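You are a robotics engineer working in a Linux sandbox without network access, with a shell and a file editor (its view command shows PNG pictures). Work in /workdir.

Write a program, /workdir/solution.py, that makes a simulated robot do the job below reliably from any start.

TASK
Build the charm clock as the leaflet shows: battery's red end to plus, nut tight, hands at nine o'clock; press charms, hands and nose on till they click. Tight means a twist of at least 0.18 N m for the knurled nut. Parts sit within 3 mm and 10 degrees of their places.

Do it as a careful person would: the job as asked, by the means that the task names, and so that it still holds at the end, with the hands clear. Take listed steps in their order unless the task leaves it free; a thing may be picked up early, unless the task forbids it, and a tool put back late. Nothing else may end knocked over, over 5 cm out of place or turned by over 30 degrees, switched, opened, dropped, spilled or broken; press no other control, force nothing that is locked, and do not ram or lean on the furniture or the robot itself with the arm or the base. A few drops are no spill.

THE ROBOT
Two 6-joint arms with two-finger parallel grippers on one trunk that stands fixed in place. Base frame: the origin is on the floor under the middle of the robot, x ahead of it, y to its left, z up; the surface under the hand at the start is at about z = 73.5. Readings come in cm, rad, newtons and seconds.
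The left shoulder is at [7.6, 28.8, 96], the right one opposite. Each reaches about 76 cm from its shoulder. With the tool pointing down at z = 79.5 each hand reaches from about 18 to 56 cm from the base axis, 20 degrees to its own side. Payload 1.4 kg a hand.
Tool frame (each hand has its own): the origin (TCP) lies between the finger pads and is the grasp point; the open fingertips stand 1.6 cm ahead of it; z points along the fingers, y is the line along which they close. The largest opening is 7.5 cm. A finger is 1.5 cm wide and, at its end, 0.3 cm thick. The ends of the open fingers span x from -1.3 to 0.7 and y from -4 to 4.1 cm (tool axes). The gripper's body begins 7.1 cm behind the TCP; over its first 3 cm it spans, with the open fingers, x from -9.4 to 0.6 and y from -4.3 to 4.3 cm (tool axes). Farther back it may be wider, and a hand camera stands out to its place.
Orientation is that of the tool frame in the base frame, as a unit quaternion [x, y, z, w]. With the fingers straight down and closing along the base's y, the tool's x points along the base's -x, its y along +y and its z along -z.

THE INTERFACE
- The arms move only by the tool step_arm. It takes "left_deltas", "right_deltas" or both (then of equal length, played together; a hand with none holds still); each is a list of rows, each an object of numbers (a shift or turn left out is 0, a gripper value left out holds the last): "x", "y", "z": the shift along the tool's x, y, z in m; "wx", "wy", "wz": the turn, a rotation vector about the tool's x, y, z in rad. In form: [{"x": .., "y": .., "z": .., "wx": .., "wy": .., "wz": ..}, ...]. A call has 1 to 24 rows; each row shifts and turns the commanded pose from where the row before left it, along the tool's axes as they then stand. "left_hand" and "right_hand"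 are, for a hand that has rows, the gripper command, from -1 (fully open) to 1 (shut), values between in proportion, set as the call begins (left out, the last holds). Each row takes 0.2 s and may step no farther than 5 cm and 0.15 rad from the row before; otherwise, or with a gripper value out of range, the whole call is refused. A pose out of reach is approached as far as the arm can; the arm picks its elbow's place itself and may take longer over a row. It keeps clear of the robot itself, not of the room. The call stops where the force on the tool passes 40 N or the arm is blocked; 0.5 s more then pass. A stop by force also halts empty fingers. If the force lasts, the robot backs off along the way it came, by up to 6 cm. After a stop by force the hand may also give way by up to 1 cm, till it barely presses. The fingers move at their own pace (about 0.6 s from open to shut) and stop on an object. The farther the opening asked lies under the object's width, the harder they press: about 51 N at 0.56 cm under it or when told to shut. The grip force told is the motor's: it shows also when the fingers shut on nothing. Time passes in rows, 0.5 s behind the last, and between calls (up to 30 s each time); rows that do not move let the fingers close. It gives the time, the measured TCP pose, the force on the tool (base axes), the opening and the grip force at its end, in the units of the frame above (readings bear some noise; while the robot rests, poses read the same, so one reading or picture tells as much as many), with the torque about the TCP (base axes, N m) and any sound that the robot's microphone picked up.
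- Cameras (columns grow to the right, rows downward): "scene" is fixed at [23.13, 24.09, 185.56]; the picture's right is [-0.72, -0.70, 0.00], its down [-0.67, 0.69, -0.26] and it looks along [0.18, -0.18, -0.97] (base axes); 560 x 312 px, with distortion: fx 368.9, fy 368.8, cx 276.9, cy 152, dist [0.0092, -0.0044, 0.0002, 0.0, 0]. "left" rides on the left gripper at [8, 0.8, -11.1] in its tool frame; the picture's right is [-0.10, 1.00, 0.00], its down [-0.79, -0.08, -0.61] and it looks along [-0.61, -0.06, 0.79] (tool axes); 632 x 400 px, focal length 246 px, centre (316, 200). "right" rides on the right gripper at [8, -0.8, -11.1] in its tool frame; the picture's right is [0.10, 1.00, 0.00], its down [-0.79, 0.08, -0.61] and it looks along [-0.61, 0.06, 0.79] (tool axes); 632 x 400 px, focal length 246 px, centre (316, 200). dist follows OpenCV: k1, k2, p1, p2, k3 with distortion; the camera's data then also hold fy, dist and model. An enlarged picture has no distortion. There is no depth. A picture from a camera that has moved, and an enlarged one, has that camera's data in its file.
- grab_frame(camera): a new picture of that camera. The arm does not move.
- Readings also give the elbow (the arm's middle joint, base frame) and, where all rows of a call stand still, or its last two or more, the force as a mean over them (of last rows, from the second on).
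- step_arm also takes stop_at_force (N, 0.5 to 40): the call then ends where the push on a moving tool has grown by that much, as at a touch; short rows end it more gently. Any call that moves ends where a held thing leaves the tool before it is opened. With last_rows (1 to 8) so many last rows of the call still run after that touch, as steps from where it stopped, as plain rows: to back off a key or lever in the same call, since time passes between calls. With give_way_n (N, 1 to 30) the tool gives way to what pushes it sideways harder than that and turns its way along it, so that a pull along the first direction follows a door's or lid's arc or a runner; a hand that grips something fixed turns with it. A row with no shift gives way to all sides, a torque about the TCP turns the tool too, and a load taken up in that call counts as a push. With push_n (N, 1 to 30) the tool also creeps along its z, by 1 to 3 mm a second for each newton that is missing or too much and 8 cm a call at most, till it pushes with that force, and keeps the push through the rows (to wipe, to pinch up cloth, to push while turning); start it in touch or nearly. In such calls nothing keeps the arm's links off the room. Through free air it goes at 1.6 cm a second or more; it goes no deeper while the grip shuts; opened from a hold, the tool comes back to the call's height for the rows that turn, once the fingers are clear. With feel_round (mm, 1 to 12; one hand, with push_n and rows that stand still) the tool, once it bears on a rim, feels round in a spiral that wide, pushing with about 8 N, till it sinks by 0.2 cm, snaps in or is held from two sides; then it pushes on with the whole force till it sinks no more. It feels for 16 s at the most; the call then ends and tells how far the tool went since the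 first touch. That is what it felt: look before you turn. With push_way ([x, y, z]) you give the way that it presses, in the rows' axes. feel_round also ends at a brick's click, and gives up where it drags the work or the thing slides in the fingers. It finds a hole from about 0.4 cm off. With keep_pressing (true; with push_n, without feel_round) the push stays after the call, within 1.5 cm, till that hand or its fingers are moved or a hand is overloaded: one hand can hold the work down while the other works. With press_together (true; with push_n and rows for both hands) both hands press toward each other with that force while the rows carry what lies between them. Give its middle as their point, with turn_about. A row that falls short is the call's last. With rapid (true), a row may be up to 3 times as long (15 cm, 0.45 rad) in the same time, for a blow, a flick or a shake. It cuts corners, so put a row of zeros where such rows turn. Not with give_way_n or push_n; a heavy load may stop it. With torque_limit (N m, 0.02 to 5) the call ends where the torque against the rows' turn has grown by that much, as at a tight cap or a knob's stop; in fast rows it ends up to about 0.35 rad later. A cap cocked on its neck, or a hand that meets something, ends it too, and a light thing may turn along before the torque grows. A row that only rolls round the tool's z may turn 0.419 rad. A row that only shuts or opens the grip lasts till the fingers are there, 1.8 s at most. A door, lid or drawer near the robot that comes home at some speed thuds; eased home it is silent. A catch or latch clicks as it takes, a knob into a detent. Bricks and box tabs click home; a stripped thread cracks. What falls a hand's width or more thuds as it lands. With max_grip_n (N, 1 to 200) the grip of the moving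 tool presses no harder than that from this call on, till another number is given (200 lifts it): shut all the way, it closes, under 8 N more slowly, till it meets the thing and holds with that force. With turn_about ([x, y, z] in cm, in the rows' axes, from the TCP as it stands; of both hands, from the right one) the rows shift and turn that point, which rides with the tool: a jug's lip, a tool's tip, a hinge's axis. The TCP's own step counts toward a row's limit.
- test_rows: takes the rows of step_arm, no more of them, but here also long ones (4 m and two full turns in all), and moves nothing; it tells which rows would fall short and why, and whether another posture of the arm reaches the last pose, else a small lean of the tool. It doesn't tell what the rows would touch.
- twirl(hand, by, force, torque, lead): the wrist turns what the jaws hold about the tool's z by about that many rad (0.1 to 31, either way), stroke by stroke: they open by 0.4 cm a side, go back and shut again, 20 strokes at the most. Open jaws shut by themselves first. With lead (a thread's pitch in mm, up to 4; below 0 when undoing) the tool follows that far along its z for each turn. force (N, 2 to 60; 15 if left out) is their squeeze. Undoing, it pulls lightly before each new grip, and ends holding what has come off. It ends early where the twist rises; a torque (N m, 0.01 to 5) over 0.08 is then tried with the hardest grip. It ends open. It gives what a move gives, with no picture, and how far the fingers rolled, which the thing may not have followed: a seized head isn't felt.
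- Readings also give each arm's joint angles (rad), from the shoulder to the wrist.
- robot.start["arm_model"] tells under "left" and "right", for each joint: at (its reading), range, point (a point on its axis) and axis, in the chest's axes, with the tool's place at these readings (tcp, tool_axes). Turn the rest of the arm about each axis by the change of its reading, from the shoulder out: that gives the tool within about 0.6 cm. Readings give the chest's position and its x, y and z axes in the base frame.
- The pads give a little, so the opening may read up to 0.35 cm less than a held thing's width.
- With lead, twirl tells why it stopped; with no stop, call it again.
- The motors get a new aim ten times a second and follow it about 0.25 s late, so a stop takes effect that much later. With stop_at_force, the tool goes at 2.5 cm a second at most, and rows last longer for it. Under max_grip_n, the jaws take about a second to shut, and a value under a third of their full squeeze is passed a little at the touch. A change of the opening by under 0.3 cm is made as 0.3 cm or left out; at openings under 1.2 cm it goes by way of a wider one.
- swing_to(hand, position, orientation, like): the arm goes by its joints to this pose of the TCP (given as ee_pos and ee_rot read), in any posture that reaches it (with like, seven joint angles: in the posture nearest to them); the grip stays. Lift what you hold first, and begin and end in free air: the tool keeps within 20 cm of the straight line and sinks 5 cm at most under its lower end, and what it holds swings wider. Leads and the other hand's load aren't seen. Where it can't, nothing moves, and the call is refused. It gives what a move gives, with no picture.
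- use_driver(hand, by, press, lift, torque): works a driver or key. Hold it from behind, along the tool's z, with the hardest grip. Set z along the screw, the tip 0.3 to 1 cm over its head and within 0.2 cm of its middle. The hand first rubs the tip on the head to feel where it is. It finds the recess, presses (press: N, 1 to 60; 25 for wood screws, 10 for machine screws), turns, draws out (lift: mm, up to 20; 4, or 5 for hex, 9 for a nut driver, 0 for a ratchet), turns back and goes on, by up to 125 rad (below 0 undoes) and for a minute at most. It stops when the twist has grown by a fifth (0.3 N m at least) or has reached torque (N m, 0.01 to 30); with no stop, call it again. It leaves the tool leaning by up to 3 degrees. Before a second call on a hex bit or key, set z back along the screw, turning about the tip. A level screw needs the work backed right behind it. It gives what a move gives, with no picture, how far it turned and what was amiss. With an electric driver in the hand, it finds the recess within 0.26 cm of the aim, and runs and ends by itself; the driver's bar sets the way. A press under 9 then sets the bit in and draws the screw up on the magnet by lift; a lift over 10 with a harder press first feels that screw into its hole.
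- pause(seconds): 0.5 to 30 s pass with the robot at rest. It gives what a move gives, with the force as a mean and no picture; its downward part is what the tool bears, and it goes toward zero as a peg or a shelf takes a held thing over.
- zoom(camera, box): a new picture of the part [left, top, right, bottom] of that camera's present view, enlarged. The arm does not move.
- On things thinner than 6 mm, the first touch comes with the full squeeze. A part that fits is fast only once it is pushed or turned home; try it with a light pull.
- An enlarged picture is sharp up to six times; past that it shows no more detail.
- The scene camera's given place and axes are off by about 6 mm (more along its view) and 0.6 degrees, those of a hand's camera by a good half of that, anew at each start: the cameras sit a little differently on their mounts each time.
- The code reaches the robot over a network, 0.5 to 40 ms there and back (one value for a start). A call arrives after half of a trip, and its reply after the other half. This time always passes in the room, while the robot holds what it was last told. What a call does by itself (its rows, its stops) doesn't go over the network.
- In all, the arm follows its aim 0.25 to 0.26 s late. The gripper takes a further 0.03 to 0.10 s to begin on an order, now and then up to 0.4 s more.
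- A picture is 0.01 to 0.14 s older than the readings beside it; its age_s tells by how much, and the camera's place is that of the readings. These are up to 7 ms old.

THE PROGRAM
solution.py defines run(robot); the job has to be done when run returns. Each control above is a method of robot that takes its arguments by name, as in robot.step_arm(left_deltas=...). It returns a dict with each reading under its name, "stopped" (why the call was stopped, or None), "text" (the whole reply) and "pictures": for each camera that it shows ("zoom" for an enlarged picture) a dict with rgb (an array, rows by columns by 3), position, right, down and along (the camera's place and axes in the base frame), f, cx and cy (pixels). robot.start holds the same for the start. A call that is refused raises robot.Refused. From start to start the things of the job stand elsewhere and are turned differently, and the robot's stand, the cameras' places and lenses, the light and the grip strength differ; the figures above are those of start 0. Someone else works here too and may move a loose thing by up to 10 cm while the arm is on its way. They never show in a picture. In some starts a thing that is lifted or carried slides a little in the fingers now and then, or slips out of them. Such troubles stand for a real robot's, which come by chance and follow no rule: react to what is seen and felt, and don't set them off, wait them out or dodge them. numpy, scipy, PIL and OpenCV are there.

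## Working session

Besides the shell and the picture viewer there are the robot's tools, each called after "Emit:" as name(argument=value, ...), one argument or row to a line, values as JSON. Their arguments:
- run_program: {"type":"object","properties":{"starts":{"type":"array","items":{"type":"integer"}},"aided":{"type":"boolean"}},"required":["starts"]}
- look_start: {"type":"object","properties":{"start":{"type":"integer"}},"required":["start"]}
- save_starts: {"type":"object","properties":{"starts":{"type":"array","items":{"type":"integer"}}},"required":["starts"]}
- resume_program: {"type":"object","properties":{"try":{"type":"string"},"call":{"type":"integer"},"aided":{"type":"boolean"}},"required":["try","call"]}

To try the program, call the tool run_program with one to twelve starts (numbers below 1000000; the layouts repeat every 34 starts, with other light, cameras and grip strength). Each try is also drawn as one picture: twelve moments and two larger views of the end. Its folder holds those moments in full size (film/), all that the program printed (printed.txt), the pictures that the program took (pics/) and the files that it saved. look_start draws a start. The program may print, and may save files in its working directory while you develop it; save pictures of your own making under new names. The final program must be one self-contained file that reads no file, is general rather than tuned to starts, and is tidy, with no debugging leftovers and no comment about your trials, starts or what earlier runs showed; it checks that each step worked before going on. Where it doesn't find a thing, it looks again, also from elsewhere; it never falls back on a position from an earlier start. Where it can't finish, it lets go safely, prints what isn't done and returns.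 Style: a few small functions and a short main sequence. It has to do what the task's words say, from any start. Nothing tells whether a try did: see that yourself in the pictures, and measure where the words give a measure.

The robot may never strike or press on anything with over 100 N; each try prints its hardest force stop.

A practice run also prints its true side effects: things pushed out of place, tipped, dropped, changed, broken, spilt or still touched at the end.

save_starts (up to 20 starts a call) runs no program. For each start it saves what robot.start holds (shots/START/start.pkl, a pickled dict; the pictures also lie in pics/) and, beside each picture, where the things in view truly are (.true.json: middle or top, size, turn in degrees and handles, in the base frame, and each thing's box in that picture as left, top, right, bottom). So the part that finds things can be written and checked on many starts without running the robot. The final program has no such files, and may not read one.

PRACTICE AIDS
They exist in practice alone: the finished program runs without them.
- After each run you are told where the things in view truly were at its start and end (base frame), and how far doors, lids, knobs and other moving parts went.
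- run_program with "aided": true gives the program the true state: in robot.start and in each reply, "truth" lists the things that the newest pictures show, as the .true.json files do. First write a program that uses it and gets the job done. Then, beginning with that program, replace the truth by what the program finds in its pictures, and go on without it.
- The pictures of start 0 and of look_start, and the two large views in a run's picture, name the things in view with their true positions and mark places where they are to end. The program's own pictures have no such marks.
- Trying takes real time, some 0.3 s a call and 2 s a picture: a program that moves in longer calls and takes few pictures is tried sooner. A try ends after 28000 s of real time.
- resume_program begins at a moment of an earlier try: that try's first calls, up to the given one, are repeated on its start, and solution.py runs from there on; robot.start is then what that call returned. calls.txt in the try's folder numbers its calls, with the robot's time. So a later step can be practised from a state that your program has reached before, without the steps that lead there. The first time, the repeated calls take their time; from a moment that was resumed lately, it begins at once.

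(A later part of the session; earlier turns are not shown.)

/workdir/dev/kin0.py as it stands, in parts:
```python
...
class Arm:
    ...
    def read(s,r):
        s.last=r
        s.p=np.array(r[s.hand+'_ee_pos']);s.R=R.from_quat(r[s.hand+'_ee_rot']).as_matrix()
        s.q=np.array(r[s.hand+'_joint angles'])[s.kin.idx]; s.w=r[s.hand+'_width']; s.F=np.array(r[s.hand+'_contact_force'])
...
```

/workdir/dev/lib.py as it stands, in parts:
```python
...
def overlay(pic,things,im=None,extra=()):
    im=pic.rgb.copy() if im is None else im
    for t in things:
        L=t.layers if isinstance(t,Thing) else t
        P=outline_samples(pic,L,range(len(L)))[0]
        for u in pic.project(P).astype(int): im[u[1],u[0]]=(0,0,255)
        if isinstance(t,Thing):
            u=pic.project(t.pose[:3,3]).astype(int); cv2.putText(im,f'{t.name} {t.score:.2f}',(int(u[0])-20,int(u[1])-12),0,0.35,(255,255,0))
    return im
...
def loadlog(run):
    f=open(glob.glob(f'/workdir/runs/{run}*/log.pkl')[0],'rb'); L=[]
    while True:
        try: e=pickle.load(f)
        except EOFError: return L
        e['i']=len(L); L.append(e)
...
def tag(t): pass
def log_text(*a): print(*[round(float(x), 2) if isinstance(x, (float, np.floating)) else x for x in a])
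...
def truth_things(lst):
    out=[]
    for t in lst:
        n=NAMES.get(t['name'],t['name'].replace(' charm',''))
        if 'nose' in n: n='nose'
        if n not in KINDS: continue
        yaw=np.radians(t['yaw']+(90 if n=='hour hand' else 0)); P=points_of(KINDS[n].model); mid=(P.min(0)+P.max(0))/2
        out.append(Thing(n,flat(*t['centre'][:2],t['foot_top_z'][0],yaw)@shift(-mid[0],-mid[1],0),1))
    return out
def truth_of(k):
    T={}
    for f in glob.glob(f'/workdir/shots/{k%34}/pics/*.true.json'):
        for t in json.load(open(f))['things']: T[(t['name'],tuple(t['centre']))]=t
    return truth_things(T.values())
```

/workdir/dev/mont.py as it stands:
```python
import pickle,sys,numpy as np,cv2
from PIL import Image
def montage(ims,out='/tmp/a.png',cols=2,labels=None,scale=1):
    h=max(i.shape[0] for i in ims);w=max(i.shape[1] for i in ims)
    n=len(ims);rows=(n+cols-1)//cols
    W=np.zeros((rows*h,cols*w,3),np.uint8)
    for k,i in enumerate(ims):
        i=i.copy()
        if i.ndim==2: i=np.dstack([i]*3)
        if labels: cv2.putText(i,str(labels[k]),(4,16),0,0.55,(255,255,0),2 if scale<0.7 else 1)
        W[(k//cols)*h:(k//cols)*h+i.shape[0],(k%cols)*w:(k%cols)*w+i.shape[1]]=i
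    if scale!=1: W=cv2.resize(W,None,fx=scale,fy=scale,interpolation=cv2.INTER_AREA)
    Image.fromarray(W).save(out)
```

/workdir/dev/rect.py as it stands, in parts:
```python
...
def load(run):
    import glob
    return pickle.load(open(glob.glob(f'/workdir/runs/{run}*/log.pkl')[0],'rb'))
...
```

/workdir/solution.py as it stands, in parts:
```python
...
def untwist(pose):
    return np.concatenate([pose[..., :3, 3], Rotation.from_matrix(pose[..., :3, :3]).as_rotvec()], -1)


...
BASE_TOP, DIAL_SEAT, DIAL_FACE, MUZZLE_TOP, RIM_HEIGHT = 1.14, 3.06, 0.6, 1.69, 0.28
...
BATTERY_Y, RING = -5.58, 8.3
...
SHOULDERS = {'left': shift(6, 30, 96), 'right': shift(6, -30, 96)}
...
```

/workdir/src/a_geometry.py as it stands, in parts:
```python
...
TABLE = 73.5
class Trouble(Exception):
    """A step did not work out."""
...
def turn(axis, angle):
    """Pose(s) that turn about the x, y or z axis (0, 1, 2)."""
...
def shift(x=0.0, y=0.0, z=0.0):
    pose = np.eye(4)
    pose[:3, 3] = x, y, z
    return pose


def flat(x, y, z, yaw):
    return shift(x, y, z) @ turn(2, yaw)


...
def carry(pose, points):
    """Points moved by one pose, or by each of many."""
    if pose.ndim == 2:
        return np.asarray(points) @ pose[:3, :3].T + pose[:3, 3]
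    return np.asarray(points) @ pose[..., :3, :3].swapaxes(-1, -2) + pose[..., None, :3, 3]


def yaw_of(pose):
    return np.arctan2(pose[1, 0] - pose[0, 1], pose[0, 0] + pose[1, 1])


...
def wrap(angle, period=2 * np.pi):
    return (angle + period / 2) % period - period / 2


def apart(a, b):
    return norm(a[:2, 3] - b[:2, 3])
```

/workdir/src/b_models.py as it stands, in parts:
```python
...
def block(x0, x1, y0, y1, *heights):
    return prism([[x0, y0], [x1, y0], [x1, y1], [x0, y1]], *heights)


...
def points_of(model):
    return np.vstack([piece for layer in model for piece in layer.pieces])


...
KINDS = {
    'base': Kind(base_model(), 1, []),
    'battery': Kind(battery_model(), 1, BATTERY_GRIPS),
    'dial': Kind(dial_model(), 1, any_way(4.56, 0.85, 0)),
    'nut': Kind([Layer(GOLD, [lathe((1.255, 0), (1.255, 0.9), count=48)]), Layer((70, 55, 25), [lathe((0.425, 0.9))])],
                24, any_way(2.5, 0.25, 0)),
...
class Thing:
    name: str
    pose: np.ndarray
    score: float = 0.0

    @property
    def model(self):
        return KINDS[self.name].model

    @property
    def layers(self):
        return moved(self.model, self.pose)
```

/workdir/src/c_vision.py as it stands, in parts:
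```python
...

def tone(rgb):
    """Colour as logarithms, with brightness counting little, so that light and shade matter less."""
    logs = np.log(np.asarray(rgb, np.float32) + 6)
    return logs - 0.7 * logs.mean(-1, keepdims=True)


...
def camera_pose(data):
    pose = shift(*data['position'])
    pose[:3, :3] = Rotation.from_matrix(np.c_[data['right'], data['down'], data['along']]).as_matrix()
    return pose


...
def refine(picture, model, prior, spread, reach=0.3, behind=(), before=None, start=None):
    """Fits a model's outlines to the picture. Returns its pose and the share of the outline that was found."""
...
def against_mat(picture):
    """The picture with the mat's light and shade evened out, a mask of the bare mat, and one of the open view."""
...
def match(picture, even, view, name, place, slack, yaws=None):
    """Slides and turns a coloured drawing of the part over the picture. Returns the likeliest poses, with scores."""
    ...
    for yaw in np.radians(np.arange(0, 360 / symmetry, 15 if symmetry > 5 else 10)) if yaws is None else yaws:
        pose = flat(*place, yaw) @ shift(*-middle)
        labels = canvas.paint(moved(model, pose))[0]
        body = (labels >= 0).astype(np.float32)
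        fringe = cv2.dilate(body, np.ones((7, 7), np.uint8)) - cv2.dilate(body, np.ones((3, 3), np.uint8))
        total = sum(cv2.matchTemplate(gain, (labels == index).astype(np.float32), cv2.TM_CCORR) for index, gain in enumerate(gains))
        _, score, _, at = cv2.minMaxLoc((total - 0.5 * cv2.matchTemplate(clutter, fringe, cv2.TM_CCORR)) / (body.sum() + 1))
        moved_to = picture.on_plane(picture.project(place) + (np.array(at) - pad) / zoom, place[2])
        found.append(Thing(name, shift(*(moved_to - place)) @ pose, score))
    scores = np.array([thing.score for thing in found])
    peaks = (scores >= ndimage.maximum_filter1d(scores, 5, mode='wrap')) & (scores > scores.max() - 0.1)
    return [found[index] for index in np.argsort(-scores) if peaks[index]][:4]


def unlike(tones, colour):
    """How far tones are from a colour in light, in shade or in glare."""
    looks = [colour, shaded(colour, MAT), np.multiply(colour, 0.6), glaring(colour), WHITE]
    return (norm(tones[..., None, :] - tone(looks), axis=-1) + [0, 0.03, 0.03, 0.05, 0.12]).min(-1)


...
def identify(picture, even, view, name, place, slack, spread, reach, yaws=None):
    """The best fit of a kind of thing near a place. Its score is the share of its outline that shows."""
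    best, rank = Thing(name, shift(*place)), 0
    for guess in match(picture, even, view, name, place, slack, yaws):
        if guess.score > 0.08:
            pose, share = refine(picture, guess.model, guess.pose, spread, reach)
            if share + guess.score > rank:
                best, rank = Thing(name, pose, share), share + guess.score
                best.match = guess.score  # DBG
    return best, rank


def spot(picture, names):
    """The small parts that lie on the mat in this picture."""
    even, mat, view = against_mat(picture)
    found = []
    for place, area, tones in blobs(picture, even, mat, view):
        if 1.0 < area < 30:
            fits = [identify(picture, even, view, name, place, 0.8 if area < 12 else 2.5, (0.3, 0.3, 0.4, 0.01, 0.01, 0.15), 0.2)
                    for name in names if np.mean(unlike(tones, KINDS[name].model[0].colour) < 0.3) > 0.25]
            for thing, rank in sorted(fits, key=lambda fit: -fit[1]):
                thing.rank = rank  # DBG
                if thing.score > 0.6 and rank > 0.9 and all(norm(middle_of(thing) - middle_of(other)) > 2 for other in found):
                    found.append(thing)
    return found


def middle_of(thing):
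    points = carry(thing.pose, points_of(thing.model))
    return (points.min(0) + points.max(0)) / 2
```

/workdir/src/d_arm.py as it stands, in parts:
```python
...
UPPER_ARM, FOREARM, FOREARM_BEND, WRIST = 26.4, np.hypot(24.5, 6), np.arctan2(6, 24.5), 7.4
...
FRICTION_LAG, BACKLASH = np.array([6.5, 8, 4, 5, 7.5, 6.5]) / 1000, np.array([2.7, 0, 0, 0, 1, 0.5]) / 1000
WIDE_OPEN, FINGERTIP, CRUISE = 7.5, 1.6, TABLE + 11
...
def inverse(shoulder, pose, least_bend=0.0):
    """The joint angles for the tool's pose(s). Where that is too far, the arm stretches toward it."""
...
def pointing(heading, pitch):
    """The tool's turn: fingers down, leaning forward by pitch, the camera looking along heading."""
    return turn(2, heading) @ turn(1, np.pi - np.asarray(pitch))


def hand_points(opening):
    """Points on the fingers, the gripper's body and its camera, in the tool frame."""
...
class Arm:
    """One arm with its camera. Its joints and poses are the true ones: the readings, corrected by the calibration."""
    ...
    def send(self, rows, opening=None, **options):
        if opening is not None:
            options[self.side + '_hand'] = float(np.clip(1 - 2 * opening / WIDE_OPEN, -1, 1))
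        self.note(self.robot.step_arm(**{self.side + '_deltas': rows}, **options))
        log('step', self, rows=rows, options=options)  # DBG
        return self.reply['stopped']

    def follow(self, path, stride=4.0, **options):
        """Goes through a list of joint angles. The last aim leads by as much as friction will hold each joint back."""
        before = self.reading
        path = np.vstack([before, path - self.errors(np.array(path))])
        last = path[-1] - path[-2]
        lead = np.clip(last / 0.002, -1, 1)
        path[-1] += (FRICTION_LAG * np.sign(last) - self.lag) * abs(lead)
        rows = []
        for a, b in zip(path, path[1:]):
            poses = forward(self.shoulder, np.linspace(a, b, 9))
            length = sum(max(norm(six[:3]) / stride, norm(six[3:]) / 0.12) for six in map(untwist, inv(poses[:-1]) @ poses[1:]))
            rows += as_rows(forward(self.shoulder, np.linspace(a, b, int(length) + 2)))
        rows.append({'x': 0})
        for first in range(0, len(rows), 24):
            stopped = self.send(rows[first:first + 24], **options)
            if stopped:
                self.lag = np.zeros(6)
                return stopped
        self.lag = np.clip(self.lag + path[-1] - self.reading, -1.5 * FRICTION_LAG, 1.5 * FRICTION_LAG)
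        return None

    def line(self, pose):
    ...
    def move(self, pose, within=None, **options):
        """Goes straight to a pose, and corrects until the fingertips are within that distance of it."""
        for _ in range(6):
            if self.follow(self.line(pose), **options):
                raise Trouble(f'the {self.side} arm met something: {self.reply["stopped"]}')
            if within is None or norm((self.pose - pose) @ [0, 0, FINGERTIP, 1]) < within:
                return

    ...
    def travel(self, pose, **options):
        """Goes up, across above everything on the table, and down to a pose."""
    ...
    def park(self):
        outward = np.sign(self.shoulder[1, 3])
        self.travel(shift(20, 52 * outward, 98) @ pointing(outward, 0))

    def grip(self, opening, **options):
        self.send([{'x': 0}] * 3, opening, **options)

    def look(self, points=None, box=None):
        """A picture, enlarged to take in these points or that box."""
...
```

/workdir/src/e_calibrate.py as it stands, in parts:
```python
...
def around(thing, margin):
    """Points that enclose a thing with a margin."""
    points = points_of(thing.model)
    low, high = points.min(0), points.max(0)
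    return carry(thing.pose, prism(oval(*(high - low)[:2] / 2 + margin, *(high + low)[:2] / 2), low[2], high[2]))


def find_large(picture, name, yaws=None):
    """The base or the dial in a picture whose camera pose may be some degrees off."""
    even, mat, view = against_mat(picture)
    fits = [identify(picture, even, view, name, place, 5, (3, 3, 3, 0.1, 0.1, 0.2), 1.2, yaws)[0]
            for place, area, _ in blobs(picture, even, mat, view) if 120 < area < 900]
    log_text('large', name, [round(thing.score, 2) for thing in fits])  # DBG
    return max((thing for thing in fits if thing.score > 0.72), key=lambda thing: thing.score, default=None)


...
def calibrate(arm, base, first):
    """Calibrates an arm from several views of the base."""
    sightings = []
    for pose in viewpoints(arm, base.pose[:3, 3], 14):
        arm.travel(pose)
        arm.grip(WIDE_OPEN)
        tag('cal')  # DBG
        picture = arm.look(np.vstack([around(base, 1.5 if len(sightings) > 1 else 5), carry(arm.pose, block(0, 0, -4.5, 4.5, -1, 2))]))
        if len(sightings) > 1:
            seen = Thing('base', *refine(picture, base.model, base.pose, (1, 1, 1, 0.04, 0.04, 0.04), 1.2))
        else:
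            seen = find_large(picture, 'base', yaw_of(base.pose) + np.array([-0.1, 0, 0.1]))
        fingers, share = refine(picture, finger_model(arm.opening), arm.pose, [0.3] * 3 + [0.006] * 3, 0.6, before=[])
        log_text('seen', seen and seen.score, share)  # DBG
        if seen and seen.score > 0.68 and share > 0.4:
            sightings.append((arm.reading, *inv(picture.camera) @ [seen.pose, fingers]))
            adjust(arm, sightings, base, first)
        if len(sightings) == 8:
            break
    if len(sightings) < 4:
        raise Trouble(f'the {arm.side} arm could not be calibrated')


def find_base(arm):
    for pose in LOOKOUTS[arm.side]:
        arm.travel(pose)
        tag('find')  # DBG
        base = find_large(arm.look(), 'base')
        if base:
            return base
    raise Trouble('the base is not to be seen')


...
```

```bash
cd /workdir; python - <<'EOF'
def sub(f,a,b,n=1):
    s=open(f).read(); assert a in s,(f,a); open(f,'w').write(s.replace(a,b) if n==0 else s.replace(a,b,n))
sub('src/c_vision.py','''    best, rank = Thing(name, shift(*place)), 0
    for guess in match(picture, even, view, name, place, slack, yaws):
        if guess.score > 0.08:
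            pose, share = refine(picture, guess.model, guess.pose, spread, reach)
            if share + guess.score > rank:
                best, rank = Thing(name, pose, share), share + guess.score
                best.match = guess.score  # DBG
    return best, rank
''','''    best = Thing(name, shift(*place))
    for guess in match(picture, even, view, name, place, slack, yaws):
        if guess.likeness > 0.08:
            fit = Thing(name, *refine(picture, guess.model, guess.pose, spread, reach), guess.likeness)
            best = max(best, fit, key=lambda thing: thing.score)
    return best
''')
sub('src/c_vision.py','''    """The best fit of a kind of thing near a place. Its score is the share of its outline that shows."""''','''    """The best fit of a kind of thing near a place."""''')
sub('src/c_vision.py','''found.append(Thing(name, shift(*(moved_to - place)) @ pose, score))''','''found.append(Thing(name, shift(*(moved_to - place)) @ pose, likeness=score))''')
sub('src/c_vision.py','''            fits = [identify(picture, even, view, name, place, 0.8 if area < 12 else 2.5, (0.3, 0.3, 0.4, 0.01, 0.01, 0.15), 0.2)
                    for name in names if np.mean(unlike(tones, KINDS[name].model[0].colour) < 0.3) > 0.25]
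            for thing, rank in sorted(fits, key=lambda fit: -fit[1]):
                thing.rank = rank  # DBG
                if thing.score > 0.6 and rank > 0.9 and all(norm(middle_of(thing) - middle_of(other)) > 2 for other in found):
                    found.append(thing)
    return found


def middle_of(thing):
    points = carry(thing.pose, points_of(thing.model))
    return (points.min(0) + points.max(0)) / 2
''','''            fits = [identify(picture, even, view, name, place, 0.8 if area < 12 else 2.5, LYING, 0.2)
                    for name in names if np.mean(unlike(tones, KINDS[name].model[0].colour) < 0.3) > 0.25]
            for thing in sorted(fits, key=lambda fit: -fit.score):
                if thing.share > 0.6 and thing.score > 0.9 and not any(map(thing.overlaps, found)):
                    found.append(thing)
    return found
''')
sub('src/c_vision.py','''def tone(rgb):''','''LYING = (0.3, 0.3, 0.4, 0.01, 0.01, 0.15)


def tone(rgb):''')
sub('src/b_models.py','''    name: str
    pose: np.ndarray
    score: float = 0.0

''','''    """A thing, with the share of its outline and the likeness of its colours where it was seen."""
    name: str
    pose: np.ndarray
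    share: float = 0.0
    likeness: float = 0.0

    @property
    def score(self):
        return self.share + self.likeness

''')
s=open('src/b_models.py').read().rstrip()+'''

    @property
    def middle(self):
        points = points_of(self.model)
        return carry(self.pose, (points.min(0) + points.max(0)) / 2)

    def overlaps(self, other):
        return norm((self.middle - other.middle)[:2]) < 2.2

    def turns(self):
        """The poses in which it looks the same as now."""
        symmetry = KINDS[self.name].symmetry
        return self.pose @ turn(2, np.arange(symmetry) * 2 * np.pi / symmetry)


'''
open('src/b_models.py','w').write(s)
sub('src/e_calibrate.py','1.2, yaws)[0]','1.2, yaws)')
sub('src/e_calibrate.py','''[round(thing.score, 2) for thing in fits])  # DBG
    return max((thing for thing in fits if thing.score > 0.72)''','''[round(thing.share, 2) for thing in fits])  # DBG
    return max((thing for thing in fits if thing.share > 0.72)''')
sub('src/e_calibrate.py','seen and seen.score, share','seen and seen.share, share')
sub('src/e_calibrate.py','seen and seen.score > 0.68','seen and seen.share > 0.68')
s=open('src/e_calibrate.py').read()
s=s[:s.index('def find_base')]
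open('src/e_calibrate.py','w').write(s)
sub('src/d_arm.py','''        self.lag = np.clip(self.lag + path[-1] - self.reading, -1.5 * FRICTION_LAG, 1.5 * FRICTION_LAG)
''','''        self.lag = np.clip(self.lag + path[-1] - self.reading, -1.5 * FRICTION_LAG, 1.5 * FRICTION_LAG)
        self.lag = np.where(abs(last) > 0.015, FRICTION_LAG * np.sign(last), self.lag)
''')
sub('src/d_arm.py','''        outward = np.sign(self.shoulder[1, 3])
        self.travel(shift(20, 52 * outward, 98) @ pointing(outward, 0))
''','''        outward = np.sign(self.shoulder[1, 3])
        pose = shift(20, 52 * outward, 98) @ pointing(outward, 0)
        if apart(self.pose, pose) > 3:
            self.travel(pose)
''')
EOF
cat > src/f_bench.py <<'EOF'
# ---------------------------------------------------------------- what lies where

def lookouts(side):
    """Poses from which an arm's camera covers its half of the table, from ever more sides."""
    for y, heading in ((22, 0), (6, -0.5), (38, 0.5)):
        for x, z, pitch in ((42, 97, 0), (29, 98, -0.25), (52, 95, 0.3)):
            yield shift(x, y * side, z) @ pointing(heading * side, pitch)


class Bench:
    """The two arms, and what is known of the things on the table."""

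    def __init__(self, robot):
        self.arms = [Arm(robot, 'left'), Arm(robot, 'right')]
        self.base, self.loose, self.fitted = None, [], []

    def use(self, arm):
        for other in self.arms:
            if other is not arm:
                other.park()

    def set_up(self):
        """Finds the base, calibrates both arms on it and looks the table over."""
        for arm, side in zip(self.arms, (1, -1)):
            self.use(arm)
            self.base = self.base or self.find_base(arm)
            calibrate(arm, self.base, side == 1)
            for pose in list(lookouts(side))[:3]:
                self.scan(arm, pose, [name for name in KINDS if name != 'base'])

    def find_base(self, arm):
        for pose in lookouts(1):
            arm.travel(pose)
            tag('find')  # DBG
            base = find_large(arm.look(), 'base')
            if base:
                return base
        raise Trouble('the base is not to be seen')

    def scan(self, arm, pose, names):
        self.use(arm)
        arm.travel(pose, opening=WIDE_OPEN)
        tag('tile')  # DBG
        if 'dial' in names and not self.known('dial'):
            self.loose += filter(None, [find_large(arm.look(), 'dial')])
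        width, height = arm.size / 2
        for left in (0, width / 2, width):
            self.notice(arm.look(box=[left, 0, left + width, height]), set(names) - {'dial'})

    def notice(self, picture, names):
        for thing in spot(picture, sorted(names)):
            rivals = [other for other in self.loose if thing.overlaps(other)]
            if all(thing.score > other.score for other in rivals):
                self.loose = [other for other in self.loose if other not in rivals] + [thing]

    def known(self, name):
        return sorted((thing for thing in self.loose if thing.name == name), key=lambda thing: -thing.score)

    def find(self, name):
        """The loose things of a name. If none is known, the arms search the table."""
        for poses in zip(lookouts(1), lookouts(-1)):
            for arm, pose in zip(self.arms[::-1], poses[::-1]):
                if not self.known(name) and arm.margin(pose) > 0:
                    self.scan(arm, pose, [name])
        if not self.known(name):
            raise Trouble(f'no {name} is to be seen')
        return self.known(name)

    def confirm(self, arm, thing):
        """Looks at a loose thing from close by and corrects its pose. Tells whether it is still there."""
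        tag('hover')  # DBG
        large = thing.name == 'dial'
        picture = arm.look(around(thing, 2))
        even, _, view = against_mat(picture)
        seen = identify(picture, even, view, thing.name, np.r_[thing.middle[:2], TABLE], 2, LYING, 0.6 if large else 0.25)
        log_text('hover', thing.name, seen.share, seen.likeness, (seen.middle - thing.middle), np.degrees(wrap(yaw_of(seen.pose) - yaw_of(thing.pose))), 'z', seen.pose[2, 3] - TABLE)  # DBG
        if seen.share < 0.55:
            return False
        thing.pose = min(seen.turns(), key=lambda pose: norm(pose[:3, :3] - thing.pose[:3, :3]))
        return True

    def relief(self, without):
        return Relief([thing for thing in [self.base, *self.fitted, *self.loose] if thing is not without])


class Relief:
    """A map of how high things stand, the robot's own plate among them."""
    CELL, CORNER, SHAPE = 0.2, np.array([0, -80]), (450, 800)

    def __init__(self, things):
        self.heights = np.full(self.SHAPE, TABLE, np.float32)
        pieces = [piece for thing in things for layer in thing.layers for piece in layer.pieces]
        for piece in sorted(pieces + [block(0, 17, -44, 44, 87)], key=lambda piece: piece[:, 2].max()):
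            cv2.fillConvexPoly(self.heights, cv2.convexHull(np.array(self.cells(piece)[::-1]).T.copy()), float(piece[:, 2].max()))
        self.heights = cv2.dilate(self.heights, np.ones((3, 3), np.uint8))

    def cells(self, points):
        cells = np.clip(np.round((points[..., :2] - self.CORNER) / self.CELL), 0, np.subtract(self.SHAPE, 1))
        return tuple(np.moveaxis(cells.astype(np.int32), -1, 0))

    def clearance(self, points):
        """How far the lowest of each set of points stays above what lies beneath it."""
        return (points[..., 2] - self.heights[self.cells(points)]).min(-1)

    def free_spots(self, radius):
        """Places on the mat, within easy reach, that have nothing standing within that radius."""
        room = ndimage.distance_transform_edt(self.heights <= TABLE) * self.CELL
        places = np.array([(x, y, TABLE) for x in range(24, 54, 2) for y in range(-36, 46, 2)])
        rooms, spots = room[self.cells(places)], []
        for index in np.argsort(-np.minimum(rooms, radius + 3) + 0.01 * norm(places[:, :2] - [32, 5], axis=1)):
            if rooms[index] > radius and all(norm(places[index] - spot) > 7 for spot in spots):
                spots.append(places[index])
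        return spots[:12]


EOF
cat > src/g_plan.py <<'EOF'
# ---------------------------------------------------------------- choosing a hold

# A hold: the tool's pose in the part's frame, the part's width between the jaws, and a cost.
Hold = namedtuple('Hold', 'tool width cost')
HOVER, PAD = 4.0, np.array([0.05, 0, 1.25])


def holds_on(name):
    holds = []
    for pitch in np.radians(np.arange(-30, 50, 6)):
        for grip in KINDS[name].grips:
            tool = pointing(grip.heading, pitch)
            height = grip.tip - carry(tool, hand_points(0))[:, 2].min()
            holds.append(Hold(shift(*[grip.x, grip.y] - carry(tool, PAD)[:2], height) @ tool, grip.width,
                              grip.cost + 3 * (pitch - 0.05) ** 2))
    return holds


def strain(arm, poses, holds, relief, gap):
    """For each pose of a part and each hold: how awkward that is for an arm; infinite where it cannot be done."""
    tools = np.reshape(poses, (-1, 1, 4, 4)) @ np.array([hold.tool for hold in holds])
    margin = np.minimum(arm.margin(tools), arm.margin(shift(z=HOVER) @ tools))
    result = np.where(margin > 0.03, 5 * np.maximum(0.25 - margin, 0), np.inf)
    for index, hold in enumerate(holds):
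        able = np.flatnonzero(result[:, index] < np.inf)
        if len(able):
            tight, roomy = (relief.clearance(carry(tools[able, index], hand_points(hold.width + room))) > 0.1 for room in (gap, gap + 0.8))
            result[able, index] += np.where(tight, 0.5 * ~roomy, np.inf)
    return result


def best_holds(arm, poses, holds, relief, gap):
    """The cheapest holds for a part in any of its equal poses: cost, hold and pose of each."""
    costs = strain(arm, poses, holds, relief, gap) + [hold.cost for hold in holds]
    return [(costs[:, index].min(), holds[index], poses[costs[:, index].argmin()])
            for index in np.argsort(costs.min(0)) if costs[:, index].min() < np.inf]


def route(bench, thing, goal):
    """The next move toward the goal: arm, hold, and where to set the thing down; None for the goal itself.

    Where no single hold suits both ends, the thing is first set down on a free spot, turned to suit the next hold.
    """
    relief, holds = bench.relief(thing), holds_on(thing.name)
    exact = [hold for hold in holds if hold.cost < 3]
    picks = {arm: best_holds(arm, [thing.pose], holds, relief, 1.0) for arm in bench.arms}
    fits = {arm: best_holds(arm, Thing(thing.name, goal).turns(), exact, relief, 0.4) for arm in bench.arms}
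    moves = [(cost + other, arm, hold, pose, True) for arm in bench.arms for cost, hold, _ in picks[arm]
             for other, same, pose in fits[arm] if same is hold]
    radius = norm(points_of(thing.model)[:, :2], axis=1).max()
    stops = [flat(*spot, yaw) for spot in relief.free_spots(radius + 1.5) for yaw in np.radians(np.arange(0, 360, 15))]
    if stops and min((move[0] for move in moves), default=np.inf) > DETOUR:
        onward = np.full(len(stops), np.inf)
        for arm in bench.arms:
            if fits[arm]:
                costs, chosen, _ = zip(*fits[arm][:20])
                onward = np.minimum(onward, (strain(arm, stops, chosen, relief, 1.0) + costs + [hold.cost for hold in chosen]).min(1))
        for arm in bench.arms:
            if picks[arm]:
                costs, chosen, _ = zip(*picks[arm][:30])
                total = 0.5 * (strain(arm, stops, chosen, relief, 1.0) + costs) + onward[:, None] + DETOUR
                total += 0.005 * np.array([[apart(stop, thing.pose)] for stop in stops])
                stop, index = np.unravel_index(total.argmin(), total.shape)
                moves.append((total.min(), arm, chosen[index], stops[stop], False))
    cost, *move = min(moves, key=lambda move: move[0], default=[np.inf])
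    if cost == np.inf:
        raise Trouble(f'the {thing.name} is out of reach')
    log_text('route', thing.name, cost, move[0].side, 'final' if move[3] else move[2][:2, 3], 'pitch', np.degrees(np.arcsin(-move[1].tool[2, 0])), 'cost', move[1].cost, 'width', move[1].width)  # DBG
    return move


DETOUR = 1.0


EOF
python - <<'EOF'
def sub(f,a,b,n=1):
    s=open(f).read(); assert a in s,(f,a); open(f,'w').write(s.replace(a,b) if n==0 else s.replace(a,b,n))
sub('/workdir/dev/lib.py','''@shift(-mid[0],-mid[1],0),1))''','''@shift(-mid[0],-mid[1],0),1))''')
sub('/workdir/dev/lib.py','{t.score:.2f}','{t.share:.2f}')
EOF
grep -n "base" runs/011_start*/text.txt | head -3; for k in 2 8 11 14 17; do grep cal runs/011_start$k/text.txt | tail -1 | cut -c1-60; done
```

```text
runs/011_start11/text.txt:1:[3] large base [42.29  2.28 73.5 ] 255.63 -0.01 0.77
runs/011_start11/text.txt:2:[3] large base [47.71 34.32 73.5 ] 369.07 0.2 0.22
runs/011_start11/text.txt:3:[3] large base [76.05 20.17 73.5 ] 120.34 -0.15 0.06
[78] cal 8 1.06 [44.22  4.47] [-0.63  0.99 -2.3  -4.29 -0.18
[71] cal 8 0.34 [46.56  0.85] [ 1.15  0.08  0.06 -0.37 -1.31
[78] cal 8 0.46 [45.49 -1.26] [-1.07  0.43 -1.1  -3.43 -1.24
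[74] cal 8 0.42 [46.22  0.26] [ 0.03 -0.18  0.48  0.91  0.5 
[74] cal 8 0.36 [49.94  5.56] [ 0.38  0.13 -0.01  1.71  0.52
```

```bash
cd /workdir; cat > src/h_handle.py <<'EOF'
# ---------------------------------------------------------------- picking up and putting down

def pick_up(bench, arm, thing, hold):
    """Takes a thing off the table. Returns its pose in the tool frame, or None if it did not come along."""
    opening = min(hold.width + 1.3, WIDE_OPEN)
    arm.move(shift(z=1.0) @ thing.pose @ hold.tool, opening=opening)
    arm.move(thing.pose @ hold.tool, within=0.15)
    held = inv(arm.pose) @ thing.pose
    log_text('at part', (inv(thing.pose @ hold.tool) @ arm.pose)[:3, 3], 'dz', (arm.pose - thing.pose @ hold.tool)[2, 3])  # DBG
    tag('atpart'); arm.look(around(thing, 1))  # DBG
    arm.grip(0)
    log_text('gripped', arm.opening, hold.width)  # DBG
    if arm.opening < 0.5 * hold.width:
        arm.grip(opening)
        return None
    arm.move(shift(z=HOVER) @ arm.pose)
    held = shift(y=inv(hold.tool)[1, 3] - held[1, 3]) @ held
    return in_hand(arm, thing, held)


def in_hand(arm, thing, held, behind=()):
    """The pose of a held thing in the tool frame, as the camera sees it; None if it is gone."""
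    tag('held')  # DBG
    thing.pose = arm.pose @ held
    picture = arm.look(around(thing, 0.6))
    pose, share = refine(picture, thing.model, thing.pose, (0.3, 0.3, 0.15, 0.015, 0.015, 0.15), 0.4, behind)
    log_text('held', thing.name, share, untwist(inv(thing.pose) @ pose) * [1, 1, 1, 57.3, 57.3, 57.3], arm.opening)  # DBG
    thing.pose = pose
    return inv(arm.pose) @ pose if share > 0.3 else None


def let_go(arm, gap):
    arm.grip(min(arm.opening + gap, WIDE_OPEN))
    arm.move(shift(z=HOVER) @ arm.pose)


def put_down(arm, thing, held, stop):
    arm.travel(shift(z=1.0) @ stop @ inv(held))
    arm.move(shift(z=-0.15) @ stop @ inv(held))
    thing.pose = flat(*(arm.pose @ held)[:2, 3], TABLE, yaw_of(arm.pose @ held))
    log_text('put', (arm.pose @ held)[:3, 3] - stop[:3, 3], arm.reply[arm.side + '_contact_force'])  # DBG
    let_go(arm, 1.3)


def fetch(bench, name, goal):
    """Takes up a loose thing in a hold that suits its goal. Returns the thing, the arm, its pose in the tool and the goal."""
    for _ in range(12):
        thing = bench.find(name)[0]
        arm, hold, stop, final = route(bench, thing, goal)
        bench.use(arm)
        arm.travel(shift(z=HOVER) @ thing.pose @ hold.tool, opening=min(hold.width + 2, WIDE_OPEN))
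        before = thing.pose
        if not bench.confirm(arm, thing):
            bench.loose.remove(thing)
            continue
        if norm(untwist(inv(before) @ thing.pose) * [1, 1, 1, 0, 0, 5]) > 1.5:
            continue
        held = pick_up(bench, arm, thing, hold)
        if held is None:
            let_go(arm, 1.3)
        elif final:
            return thing, arm, held, stop
        else:
            put_down(arm, thing, held, stop)
    raise Trouble(f'the {name} could not be taken up')


def downward(arm):
    return [float(value) for value in -arm.pose[2, :3]]


EOF
cat > dev/dbg.py <<'EOF'
import pickle, sys, time, traceback
TAG = ['']
CALLS = [0]
def tag(t): TAG[0] = t
class Counted:
    def __init__(self, robot): self._r = robot; self.start = robot.start; self.Refused = robot.Refused; self.last = robot.start
    def __getattr__(self, name):
        f = getattr(self._r, name)
        def call(**kw):
            CALLS[0] += 1
            self.last = f(**kw)
            return self.last
        return call
def log(kind, arm, **kw):
    e = dict(kind=kind, call=CALLS[0], tag=TAG[0], side=arm.side, reading=arm.reading, offsets=arm.offsets, pose=arm.pose, lens=arm.lens, opening=arm.opening, truth=arm.robot.last.get('truth'), **kw)
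    if kind == 'pic':
        d = dict(kw['data']); d['rgb'] = cv2.imencode('.png', d['rgb'][..., ::-1])[1]; e['data'] = d
    else:
        e['reply'] = {k: v for k, v in arm.reply.items() if k != 'pictures'}
        extra = [l for l in arm.reply['text'].split('\n') if not l.startswith(('time', 'left_', 'right_', 'chest'))]
        if any(l.strip() for l in extra): log_text('   >>', ' | '.join(l for l in extra if l.strip())[:400])
    with open('log.pkl', 'ab') as f: pickle.dump(e, f)
np.set_printoptions(precision=2, suppress=True, linewidth=170)
def log_text(*a):
    with open('text.txt', 'a') as f: print(f'[{CALLS[0]}]', *[round(float(x), 2) if isinstance(x, (float, np.floating)) else x for x in a], file=f)
def freeze(x):
    if isinstance(x, Thing): return ('Thing', x.name, x.pose, x.share, x.likeness)
    if isinstance(x, list): return [freeze(y) for y in x]
    return x
def thaw(x):
    if isinstance(x, tuple) and len(x) == 5 and isinstance(x[0], str) and x[0] == 'Thing': return Thing(*x[1:])
    if isinstance(x, list): return [thaw(y) for y in x]
    return x
def snap(bench, label, **extra):
    arms = [{k: ({a: b for a, b in v.items() if a != 'pictures'} if k == 'reply' else v) for k, v in arm.__dict__.items() if k != 'robot'} for arm in bench.arms]
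    state = dict(call=CALLS[0], arms=arms, bench={k: freeze(v) for k, v in bench.__dict__.items() if k != 'arms'}, extra={k: freeze(v) for k, v in extra.items()})
    pickle.dump(state, open(f'state_{CALLS[0]}.pkl', 'wb')); log_text('SNAP', label)
def restore(robot, state):
    CALLS[0] = state['call']
    bench = Bench.__new__(Bench); bench.__dict__.update({k: thaw(v) for k, v in state['bench'].items()}); bench.arms = []
    for d in state['arms']:
        arm = Arm.__new__(Arm); arm.__dict__.update(d); arm.robot = robot; bench.arms.append(arm)
    return bench, {k: thaw(v) for k, v in state['extra'].items()}
def run(robot):
    robot = Counted(robot)
    try:
        if 'STATE' in globals():
            import base64
            bench, extra = restore(robot, pickle.loads(base64.b64decode(STATE)))
        else:
            bench, extra = Bench(robot), None
        main(bench, extra)
    except Exception:
        log_text(traceback.format_exc()); print(traceback.format_exc()[-600:])
EOF
cat > dev/mk.sh <<'EOF'
#!/bin/bash
# mk.sh script [run call]
cd /workdir; cat src/[a-y]_*.py dev/dbg.py "$1" > solution.py
if [ -n "$2" ]; then echo "STATE='$(base64 -w0 runs/$2/state_$3.pkl)'" >> solution.py; fi
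python -m py_compile solution.py
EOF
cat > dev/t4.py <<'EOF'
from lib import *
def fakebench(run,k):
    L=loadlog(run); b=Bench.__new__(Bench); b.arms=[]
    for side in ('left','right'):
        a=Arm.__new__(Arm); a.side=side; a.shoulder=SHOULDERS[side]; a.offsets=[e for e in L if e['side']==side][-1]['offsets']; a.sag=np.zeros(2); b.arms.append(a)
    b.base=Thing('base',pickle.load(open(f'/workdir/runs/{run}/base.pkl','rb'))); b.fitted=[]; b.loose=[]
    for n,P,s,r in sorted(pickle.load(open(f'/tmp/F{k}.pkl','rb')),key=lambda f:-f[3]):
        t=Thing(n,P,s,r-s)
        if r>1.1 and not any(map(t.overlaps,b.loose)): b.loose.append(t)
    b.loose+=[t for t in truth_of(k) if t.name=='dial'][:1]
    return b
def hour(h): a=h*np.pi/6; return shift(RING*np.sin(a),RING*np.cos(a),DIAL_SEAT+DIAL_FACE)
STEPS=[('battery',shift(0,BATTERY_Y,BASE_TOP)),('dial',shift(z=DIAL_SEAT)),('nut',shift(z=DIAL_SEAT+MUZZLE_TOP))]+[(c+' bear',hour(h)) for c,h in (('green',9),('blue',6),('yellow',3),('red',12))]+[('heart',hour(h)) for h in (11,1,5,7)]+[('star',hour(h)) for h in (10,2,4,8)]+[('hour hand',flat(0,0,5.56,np.pi/2)),('minute hand',shift(z=6.35)),('nose',shift(z=7.35))]
if __name__=='__main__':
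  for run,k in (('011_start2',2),('011_start17',17)):
    b=fakebench(run,k); print(run,b.base.pose[:2,3])
    for name,place in STEPS:
        if not b.known(name): continue
        t=b.known(name)[0]; t0=time.time(); print(t.pose[:2,3],end=' ')
        for _ in range(4):
            try: arm,hold,stop,final=route(b,t,b.base.pose@place)
            except Trouble as e: print('!!',e); break
            t.pose=stop
            if final: break
        b.loose.remove(t); b.fitted.append(t)
  print(time.time()-t0)
EOF
cd dev; python t4.py
```

```text
011_start2 [44.22  4.47]
[59.21 18.54] route battery 0.42 left final pitch 18.0 cost 0.21 width 1.38
[37.54 32.99] route dial 0.02 left final pitch 0.0 cost 0.01 width 4.56
[62.94 -7.16] route nut 1.71 right [24. -8.] pitch 36.0 cost 1.0 width 2.5
route nut 0.02 left final pitch 0.0 cost 0.01 width 2.5
[ 50.76 -12.59] route green bear 1.18 right [26.  8.] pitch 6.0 cost 0.01 width 3.17
route green bear 0.02 left final pitch 0.0 cost 0.01 width 3.17
[ 31.33 -12.04] route blue bear 0.02 right final pitch 6.0 cost 0.01 width 3.17
[ 33.63 -41.05] route yellow bear 0.35 right final pitch 6.0 cost 0.01 width 3.17
[ 39.03 -28.67] route red bear 1.51 right [ 28. -14.] pitch 0.0 cost 0.01 width 3.17
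route red bear 0.42 left final pitch 18.0 cost 0.21 width 3.17
[ 53.14 -26.57] route heart 1.29 right [ 30. -14.] pitch 0.0 cost 0.01 width 2.35
route heart 0.15 left final pitch 12.0 cost 0.08 width 2.35
[ 36.43 -10.12] route heart 0.62 left final pitch 18.0 cost 0.21 width 2.35
[ 37.  -20.5] route heart 0.02 right final pitch 0.0 cost 0.01 width 2.35
[28.39 -0.8 ] route heart 0.02 left final pitch 0.0 cost 0.01 width 2.35
[ 39.93 -39.72] route star 1.16 right [ 28. -14.] pitch 0.0 cost 0.01 width 2.65
route star 0.02 left final pitch 0.0 cost 0.01 width 2.65
[ 43.35 -22.58] route star 0.15 right final pitch 12.0 cost 0.08 width 2.65
[ 26.91 -26.8 ] route star 0.02 right final pitch 0.0 cost 0.01 width 2.65
[ 48.7  -21.63] route hour hand 0.42 right final pitch 18.0 cost 0.21 width 1.48
[ 57.99 -29.53] route minute hand 0.42 right final pitch 18.0 cost 0.21 width 1.48
[ 58.3  -15.87] route nose 0.42 right final pitch 18.0 cost 0.21 width 1.8
011_start17 [49.94  5.56]
[65.41 15.43] route battery 3.19 left [32. 14.] pitch 36.0 cost 4.0 width 4.9
route battery 0.02 left final pitch 6.0 cost 0.01 width 1.38
[44.97 33.17] route dial 0.02 left final pitch 6.0 cost 0.01 width 4.56
[64.34  4.46] route nut 2.11 left [46. 22.] pitch 36.0 cost 1.0 width 2.5
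route nut 0.02 left final pitch 0.0 cost 0.01 width 2.5
[64.36 -5.39] route green bear 4.05 right [32.  4.] pitch 42.0 cost 5.4 width 3.3
route green bear 0.02 left final pitch 6.0 cost 0.01 width 3.17
[ 33.61 -10.23] route blue bear 0.02 left final pitch 0.0 cost 0.01 width 3.17
[ 30.78 -39.21] route yellow bear 0.42 right final pitch 18.0 cost 0.21 width 3.17
[ 48.45 -28.51] route red bear 2.46 right [38. -8.] pitch 0.0 cost 0.01 width 3.17
route red bear 1.35 left final pitch 30.0 cost 0.67 width 3.17
[ 43.58 -23.82] route heart 1.9 right [ 32. -12.] pitch 0.0 cost 0.01 width 2.35
route heart 0.82 left final pitch 24.0 cost 0.41 width 2.35
[ 50.6  -11.94] route heart 1.97 right final pitch 30.0 cost 0.67 width 2.35
[ 44.22 -14.19] route heart 0.02 right final pitch 0.0 cost 0.01 width 2.35
[58.91 -8.48] route heart 1.35 right final pitch 30.0 cost 0.67 width 2.35
[ 54.74 -30.17] route star 1.29 right [ 38. -10.] pitch 0.0 cost 0.01 width 2.65
route star 0.15 left final pitch 12.0 cost 0.08 width 2.65
[ 48.49 -19.37] route star 0.82 right final pitch 24.0 cost 0.41 width 2.65
[ 55.05 -17.07] route star 0.02 right final pitch 0.0 cost 0.01 width 2.65
[ 34.74 -33.38] route star 1.13 right [ 24. -14.] pitch 0.0 cost 0.01 width 2.65
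route star 0.02 left final pitch 6.0 cost 0.01 width 2.65
[ 66.19 -12.77] route hour hand 2.35 right [34. -8.] pitch 42.0 cost 2.07 width 1.48
route hour hand 0.15 left final pitch 12.0 cost 0.08 width 1.48
[ 63.95 -25.63] route minute hand 1.67 right [32. -8.] pitch 30.0 cost 0.67 width 1.48
route minute hand 0.15 left final pitch 12.0 cost 0.08 width 1.48
[68.95  3.58] !! the nose is out of reach
0.62839674949646
```

```bash
cd /workdir/dev; cat > t5.py <<'EOF'
from lib import *
S=SHOULDERS['left']
for p in (42,45,48,51,54,57,60):
    tool=pointing(0,np.radians(p)); h=0.3-carry(tool,hand_points(0)[24:])[:,2].min()
    out=[]
    for b in (0.33,0.2,0.05):
        for r in np.arange(75,55,-0.05):
            P=shift(6+r,30,TABLE)@shift(-carry(tool,PAD)[0],0,h)@tool
            if inverse(S,P)[2]-FOREARM_BEND>b: break
        out.append(round(r,1))
    print(p,out,'cam low',(carry(P,hand_points(2)[:16])[:,2].min()-TABLE).round(2),inverse(S,P))
for k in range(20):
    st=pickle.load(open(f'/workdir/shots/{k}/start.pkl','rb'))
    P=shift(*st['left_ee_pos']);P[:3,:3]=Rotation.from_quat(st['left_ee_rot']).as_matrix()
    T=truth_of(k); r=[(round(min(norm(t.middle[:2]-[6,30]),norm(t.middle[:2]-[6,-30])),1),t.name) for t in T]
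    print(k,(inv(P)@camera_pose(st['pictures']['left']))[:3,3],sorted(r)[-3:])
print([ (j['range']) for j in st['arm_model']['left']['joints']] if 'joints' in st['arm_model']['left'] else st['arm_model']['left'].keys())
EOF
python t5.py
```

```text
42 [np.float64(66.5), np.float64(67.0), np.float64(67.2)] cam low 2.57 [ 0.    1.53  0.31  0.56 -0.    0.  ]
45 [np.float64(67.6), np.float64(68.1), np.float64(68.3)] cam low 1.78 [ 0.    1.54  0.33  0.49 -0.    0.  ]
48 [np.float64(68.7), np.float64(69.2), np.float64(69.4)] cam low 0.98 [ 0.    1.55  0.34  0.41 -0.    0.  ]
51 [np.float64(69.7), np.float64(70.2), np.float64(70.4)] cam low 0.18 [ 0.    1.59  0.3   0.37 -0.    0.  ]
54 [np.float64(70.7), np.float64(71.1), np.float64(71.3)] cam low -0.62 [ 0.    1.58  0.34  0.28 -0.    0.  ]
57 [np.float64(71.5), np.float64(72.0), np.float64(72.2)] cam low -1.42 [ 0.    1.61  0.31  0.22 -0.    0.  ]
60 [np.float64(72.3), np.float64(72.8), np.float64(73.0)] cam low -2.2 [ 0.    1.63  0.31  0.15 -0.    0.  ]
0 [  8.14   0.79 -11.  ] [(np.float64(58.0), 'battery'), (np.float64(59.1), 'star'), (np.float64(59.6), 'nut')]
1 [  8.07   0.77 -11.03] [(np.float64(64.5), 'battery'), (np.float64(65.5), 'hour hand'), (np.float64(65.5), 'nut')]
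2 [  8.     0.82 -11.01] [(np.float64(50.0), 'green bear'), (np.float64(55.7), 'battery'), (np.float64(63.0), 'nut')]
3 [  8.04   0.85 -11.07] [(np.float64(58.2), 'green bear'), (np.float64(59.6), 'nut'), (np.float64(64.5), 'hour hand')]
4 [  8.03   0.71 -11.02] [(np.float64(51.1), 'green bear'), (np.float64(58.2), 'battery'), (np.float64(61.9), 'nut')]
5 [  8.02   0.85 -11.01] [(np.float64(60.7), 'hour hand'), (np.float64(62.9), 'nut'), (np.float64(64.2), 'battery')]
6 [  8.01   0.74 -11.  ] [(np.float64(60.7), 'hour hand'), (np.float64(63.6), 'green bear'), (np.float64(67.7), 'nut')]
7 [  8.03   0.82 -11.02] [(np.float64(55.4), 'green bear'), (np.float64(56.5), 'battery'), (np.float64(62.1), 'nut')]
8 [  8.14   0.8  -10.99] [(np.float64(59.1), 'battery'), (np.float64(60.9), 'green bear'), (np.float64(66.0), 'nut')]
9 [  8.07   0.73 -11.03] [(np.float64(60.7), 'battery'), (np.float64(61.9), 'hour hand'), (np.float64(64.5), 'nut')]
10 [  8.13   0.78 -11.01] [(np.float64(59.8), 'nut'), (np.float64(60.8), 'green bear'), (np.float64(62.7), 'star')]
11 [  8.01   0.83 -11.01] [(np.float64(56.6), 'green bear'), (np.float64(60.8), 'hour hand'), (np.float64(63.5), 'nut')]
12 [  8.03   0.7  -11.02] [(np.float64(58.5), 'battery'), (np.float64(60.3), 'hour hand'), (np.float64(63.1), 'green bear')]
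13 [  8.13   0.77 -11.02] [(np.float64(61.7), 'nut'), (np.float64(67.1), 'green bear'), (np.float64(67.2), 'star')]
14 [  8.1    0.76 -10.99] [(np.float64(61.3), 'hour hand'), (np.float64(64.0), 'battery'), (np.float64(64.1), 'nut')]
15 [  8.11   0.82 -11.04] [(np.float64(56.5), 'hour hand'), (np.float64(62.0), 'nut'), (np.float64(62.5), 'heart')]
16 [  8.06   0.87 -11.02] [(np.float64(51.4), 'green bear'), (np.float64(62.1), 'hour hand'), (np.float64(64.4), 'nut')]
17 [  8.07   0.84 -10.98] [(np.float64(62.5), 'battery'), (np.float64(63.7), 'green bear'), (np.float64(65.0), 'nut')]
18 [  8.02   0.71 -11.05] [(np.float64(60.0), 'battery'), (np.float64(62.9), 'hour hand'), (np.float64(63.8), 'nut')]
19 [  8.05   0.84 -11.03] [(np.float64(57.8), 'heart'), (np.float64(61.3), 'battery'), (np.float64(63.7), 'star')]
dict_keys(['at', 'range', 'point', 'axis', 'slides', 'tcp', 'tool_axes'])
```

```bash
cd /workdir; cat > dev/x1.py <<'EOF'
def hour(h): a=h*np.pi/6; return shift(RING*np.sin(a),RING*np.cos(a),DIAL_SEAT+DIAL_FACE)
def report(arm,held,goal,label):
    log_text(label,untwist(inv(goal)@arm.pose@held)*[1,1,1,57.3,57.3,57.3],'F',arm.reply[arm.side+'_contact_force'],'w',arm.opening)
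def main(bench,extra):
    if extra is None:
        bench.set_up()
        for t in bench.loose: log_text(t.name,t.middle,np.degrees(yaw_of(t.pose)),t.share,t.likeness)
        snap(bench,'setup')
    thing,arm,held,goal=fetch(bench,'battery',bench.base.pose@shift(0,BATTERY_Y,BASE_TOP))
    arm.travel(shift(z=2.0)@goal@inv(held))
    snap(bench,'battery above',thing=thing,side=arm.side,held=held,goal=goal)
    report(arm,held,goal,'above')
    h2=in_hand(arm,thing,held,bench.base.layers)
    tag('target'); pic=arm.look(around(bench.base,0))
    pose,share=refine(pic,bench.base.model,bench.base.pose,(0.3,0.3,0.3,0.01,0.01,0.02),0.4,before=thing.layers+pic.fingers)
    log_text('base',share,untwist(inv(bench.base.pose)@pose)*[1,1,1,57.3,57.3,57.3])
    arm.move(shift(z=1.0)@goal@inv(held),within=0.06)
    report(arm,held,goal,'near')
    arm.send([{'x':0}]*3,push_n=15,push_way=downward(arm),feel_round=3)
    report(arm,held,goal,'felt')
    tag('felt'); arm.look(around(thing,2))
    arm.lag=np.zeros(6)
    let_go(arm,1.0)
    tag('after'); arm.look(around(bench.base,0))
    thing.pose=goal; bench.loose.remove(thing); bench.fitted.append(thing)
    snap(bench,'battery in')
    thing,arm,held,goal=fetch(bench,'dial',bench.base.pose@shift(z=DIAL_SEAT))
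    arm.travel(shift(z=6.0)@goal@inv(held))
    report(arm,held,goal,'above')
    h2=in_hand(arm,thing,held)
    snap(bench,'dial above',thing=thing,side=arm.side,held=held,goal=goal)
EOF
dev/mk.sh dev/x1.py
```

```text
(no output)
```

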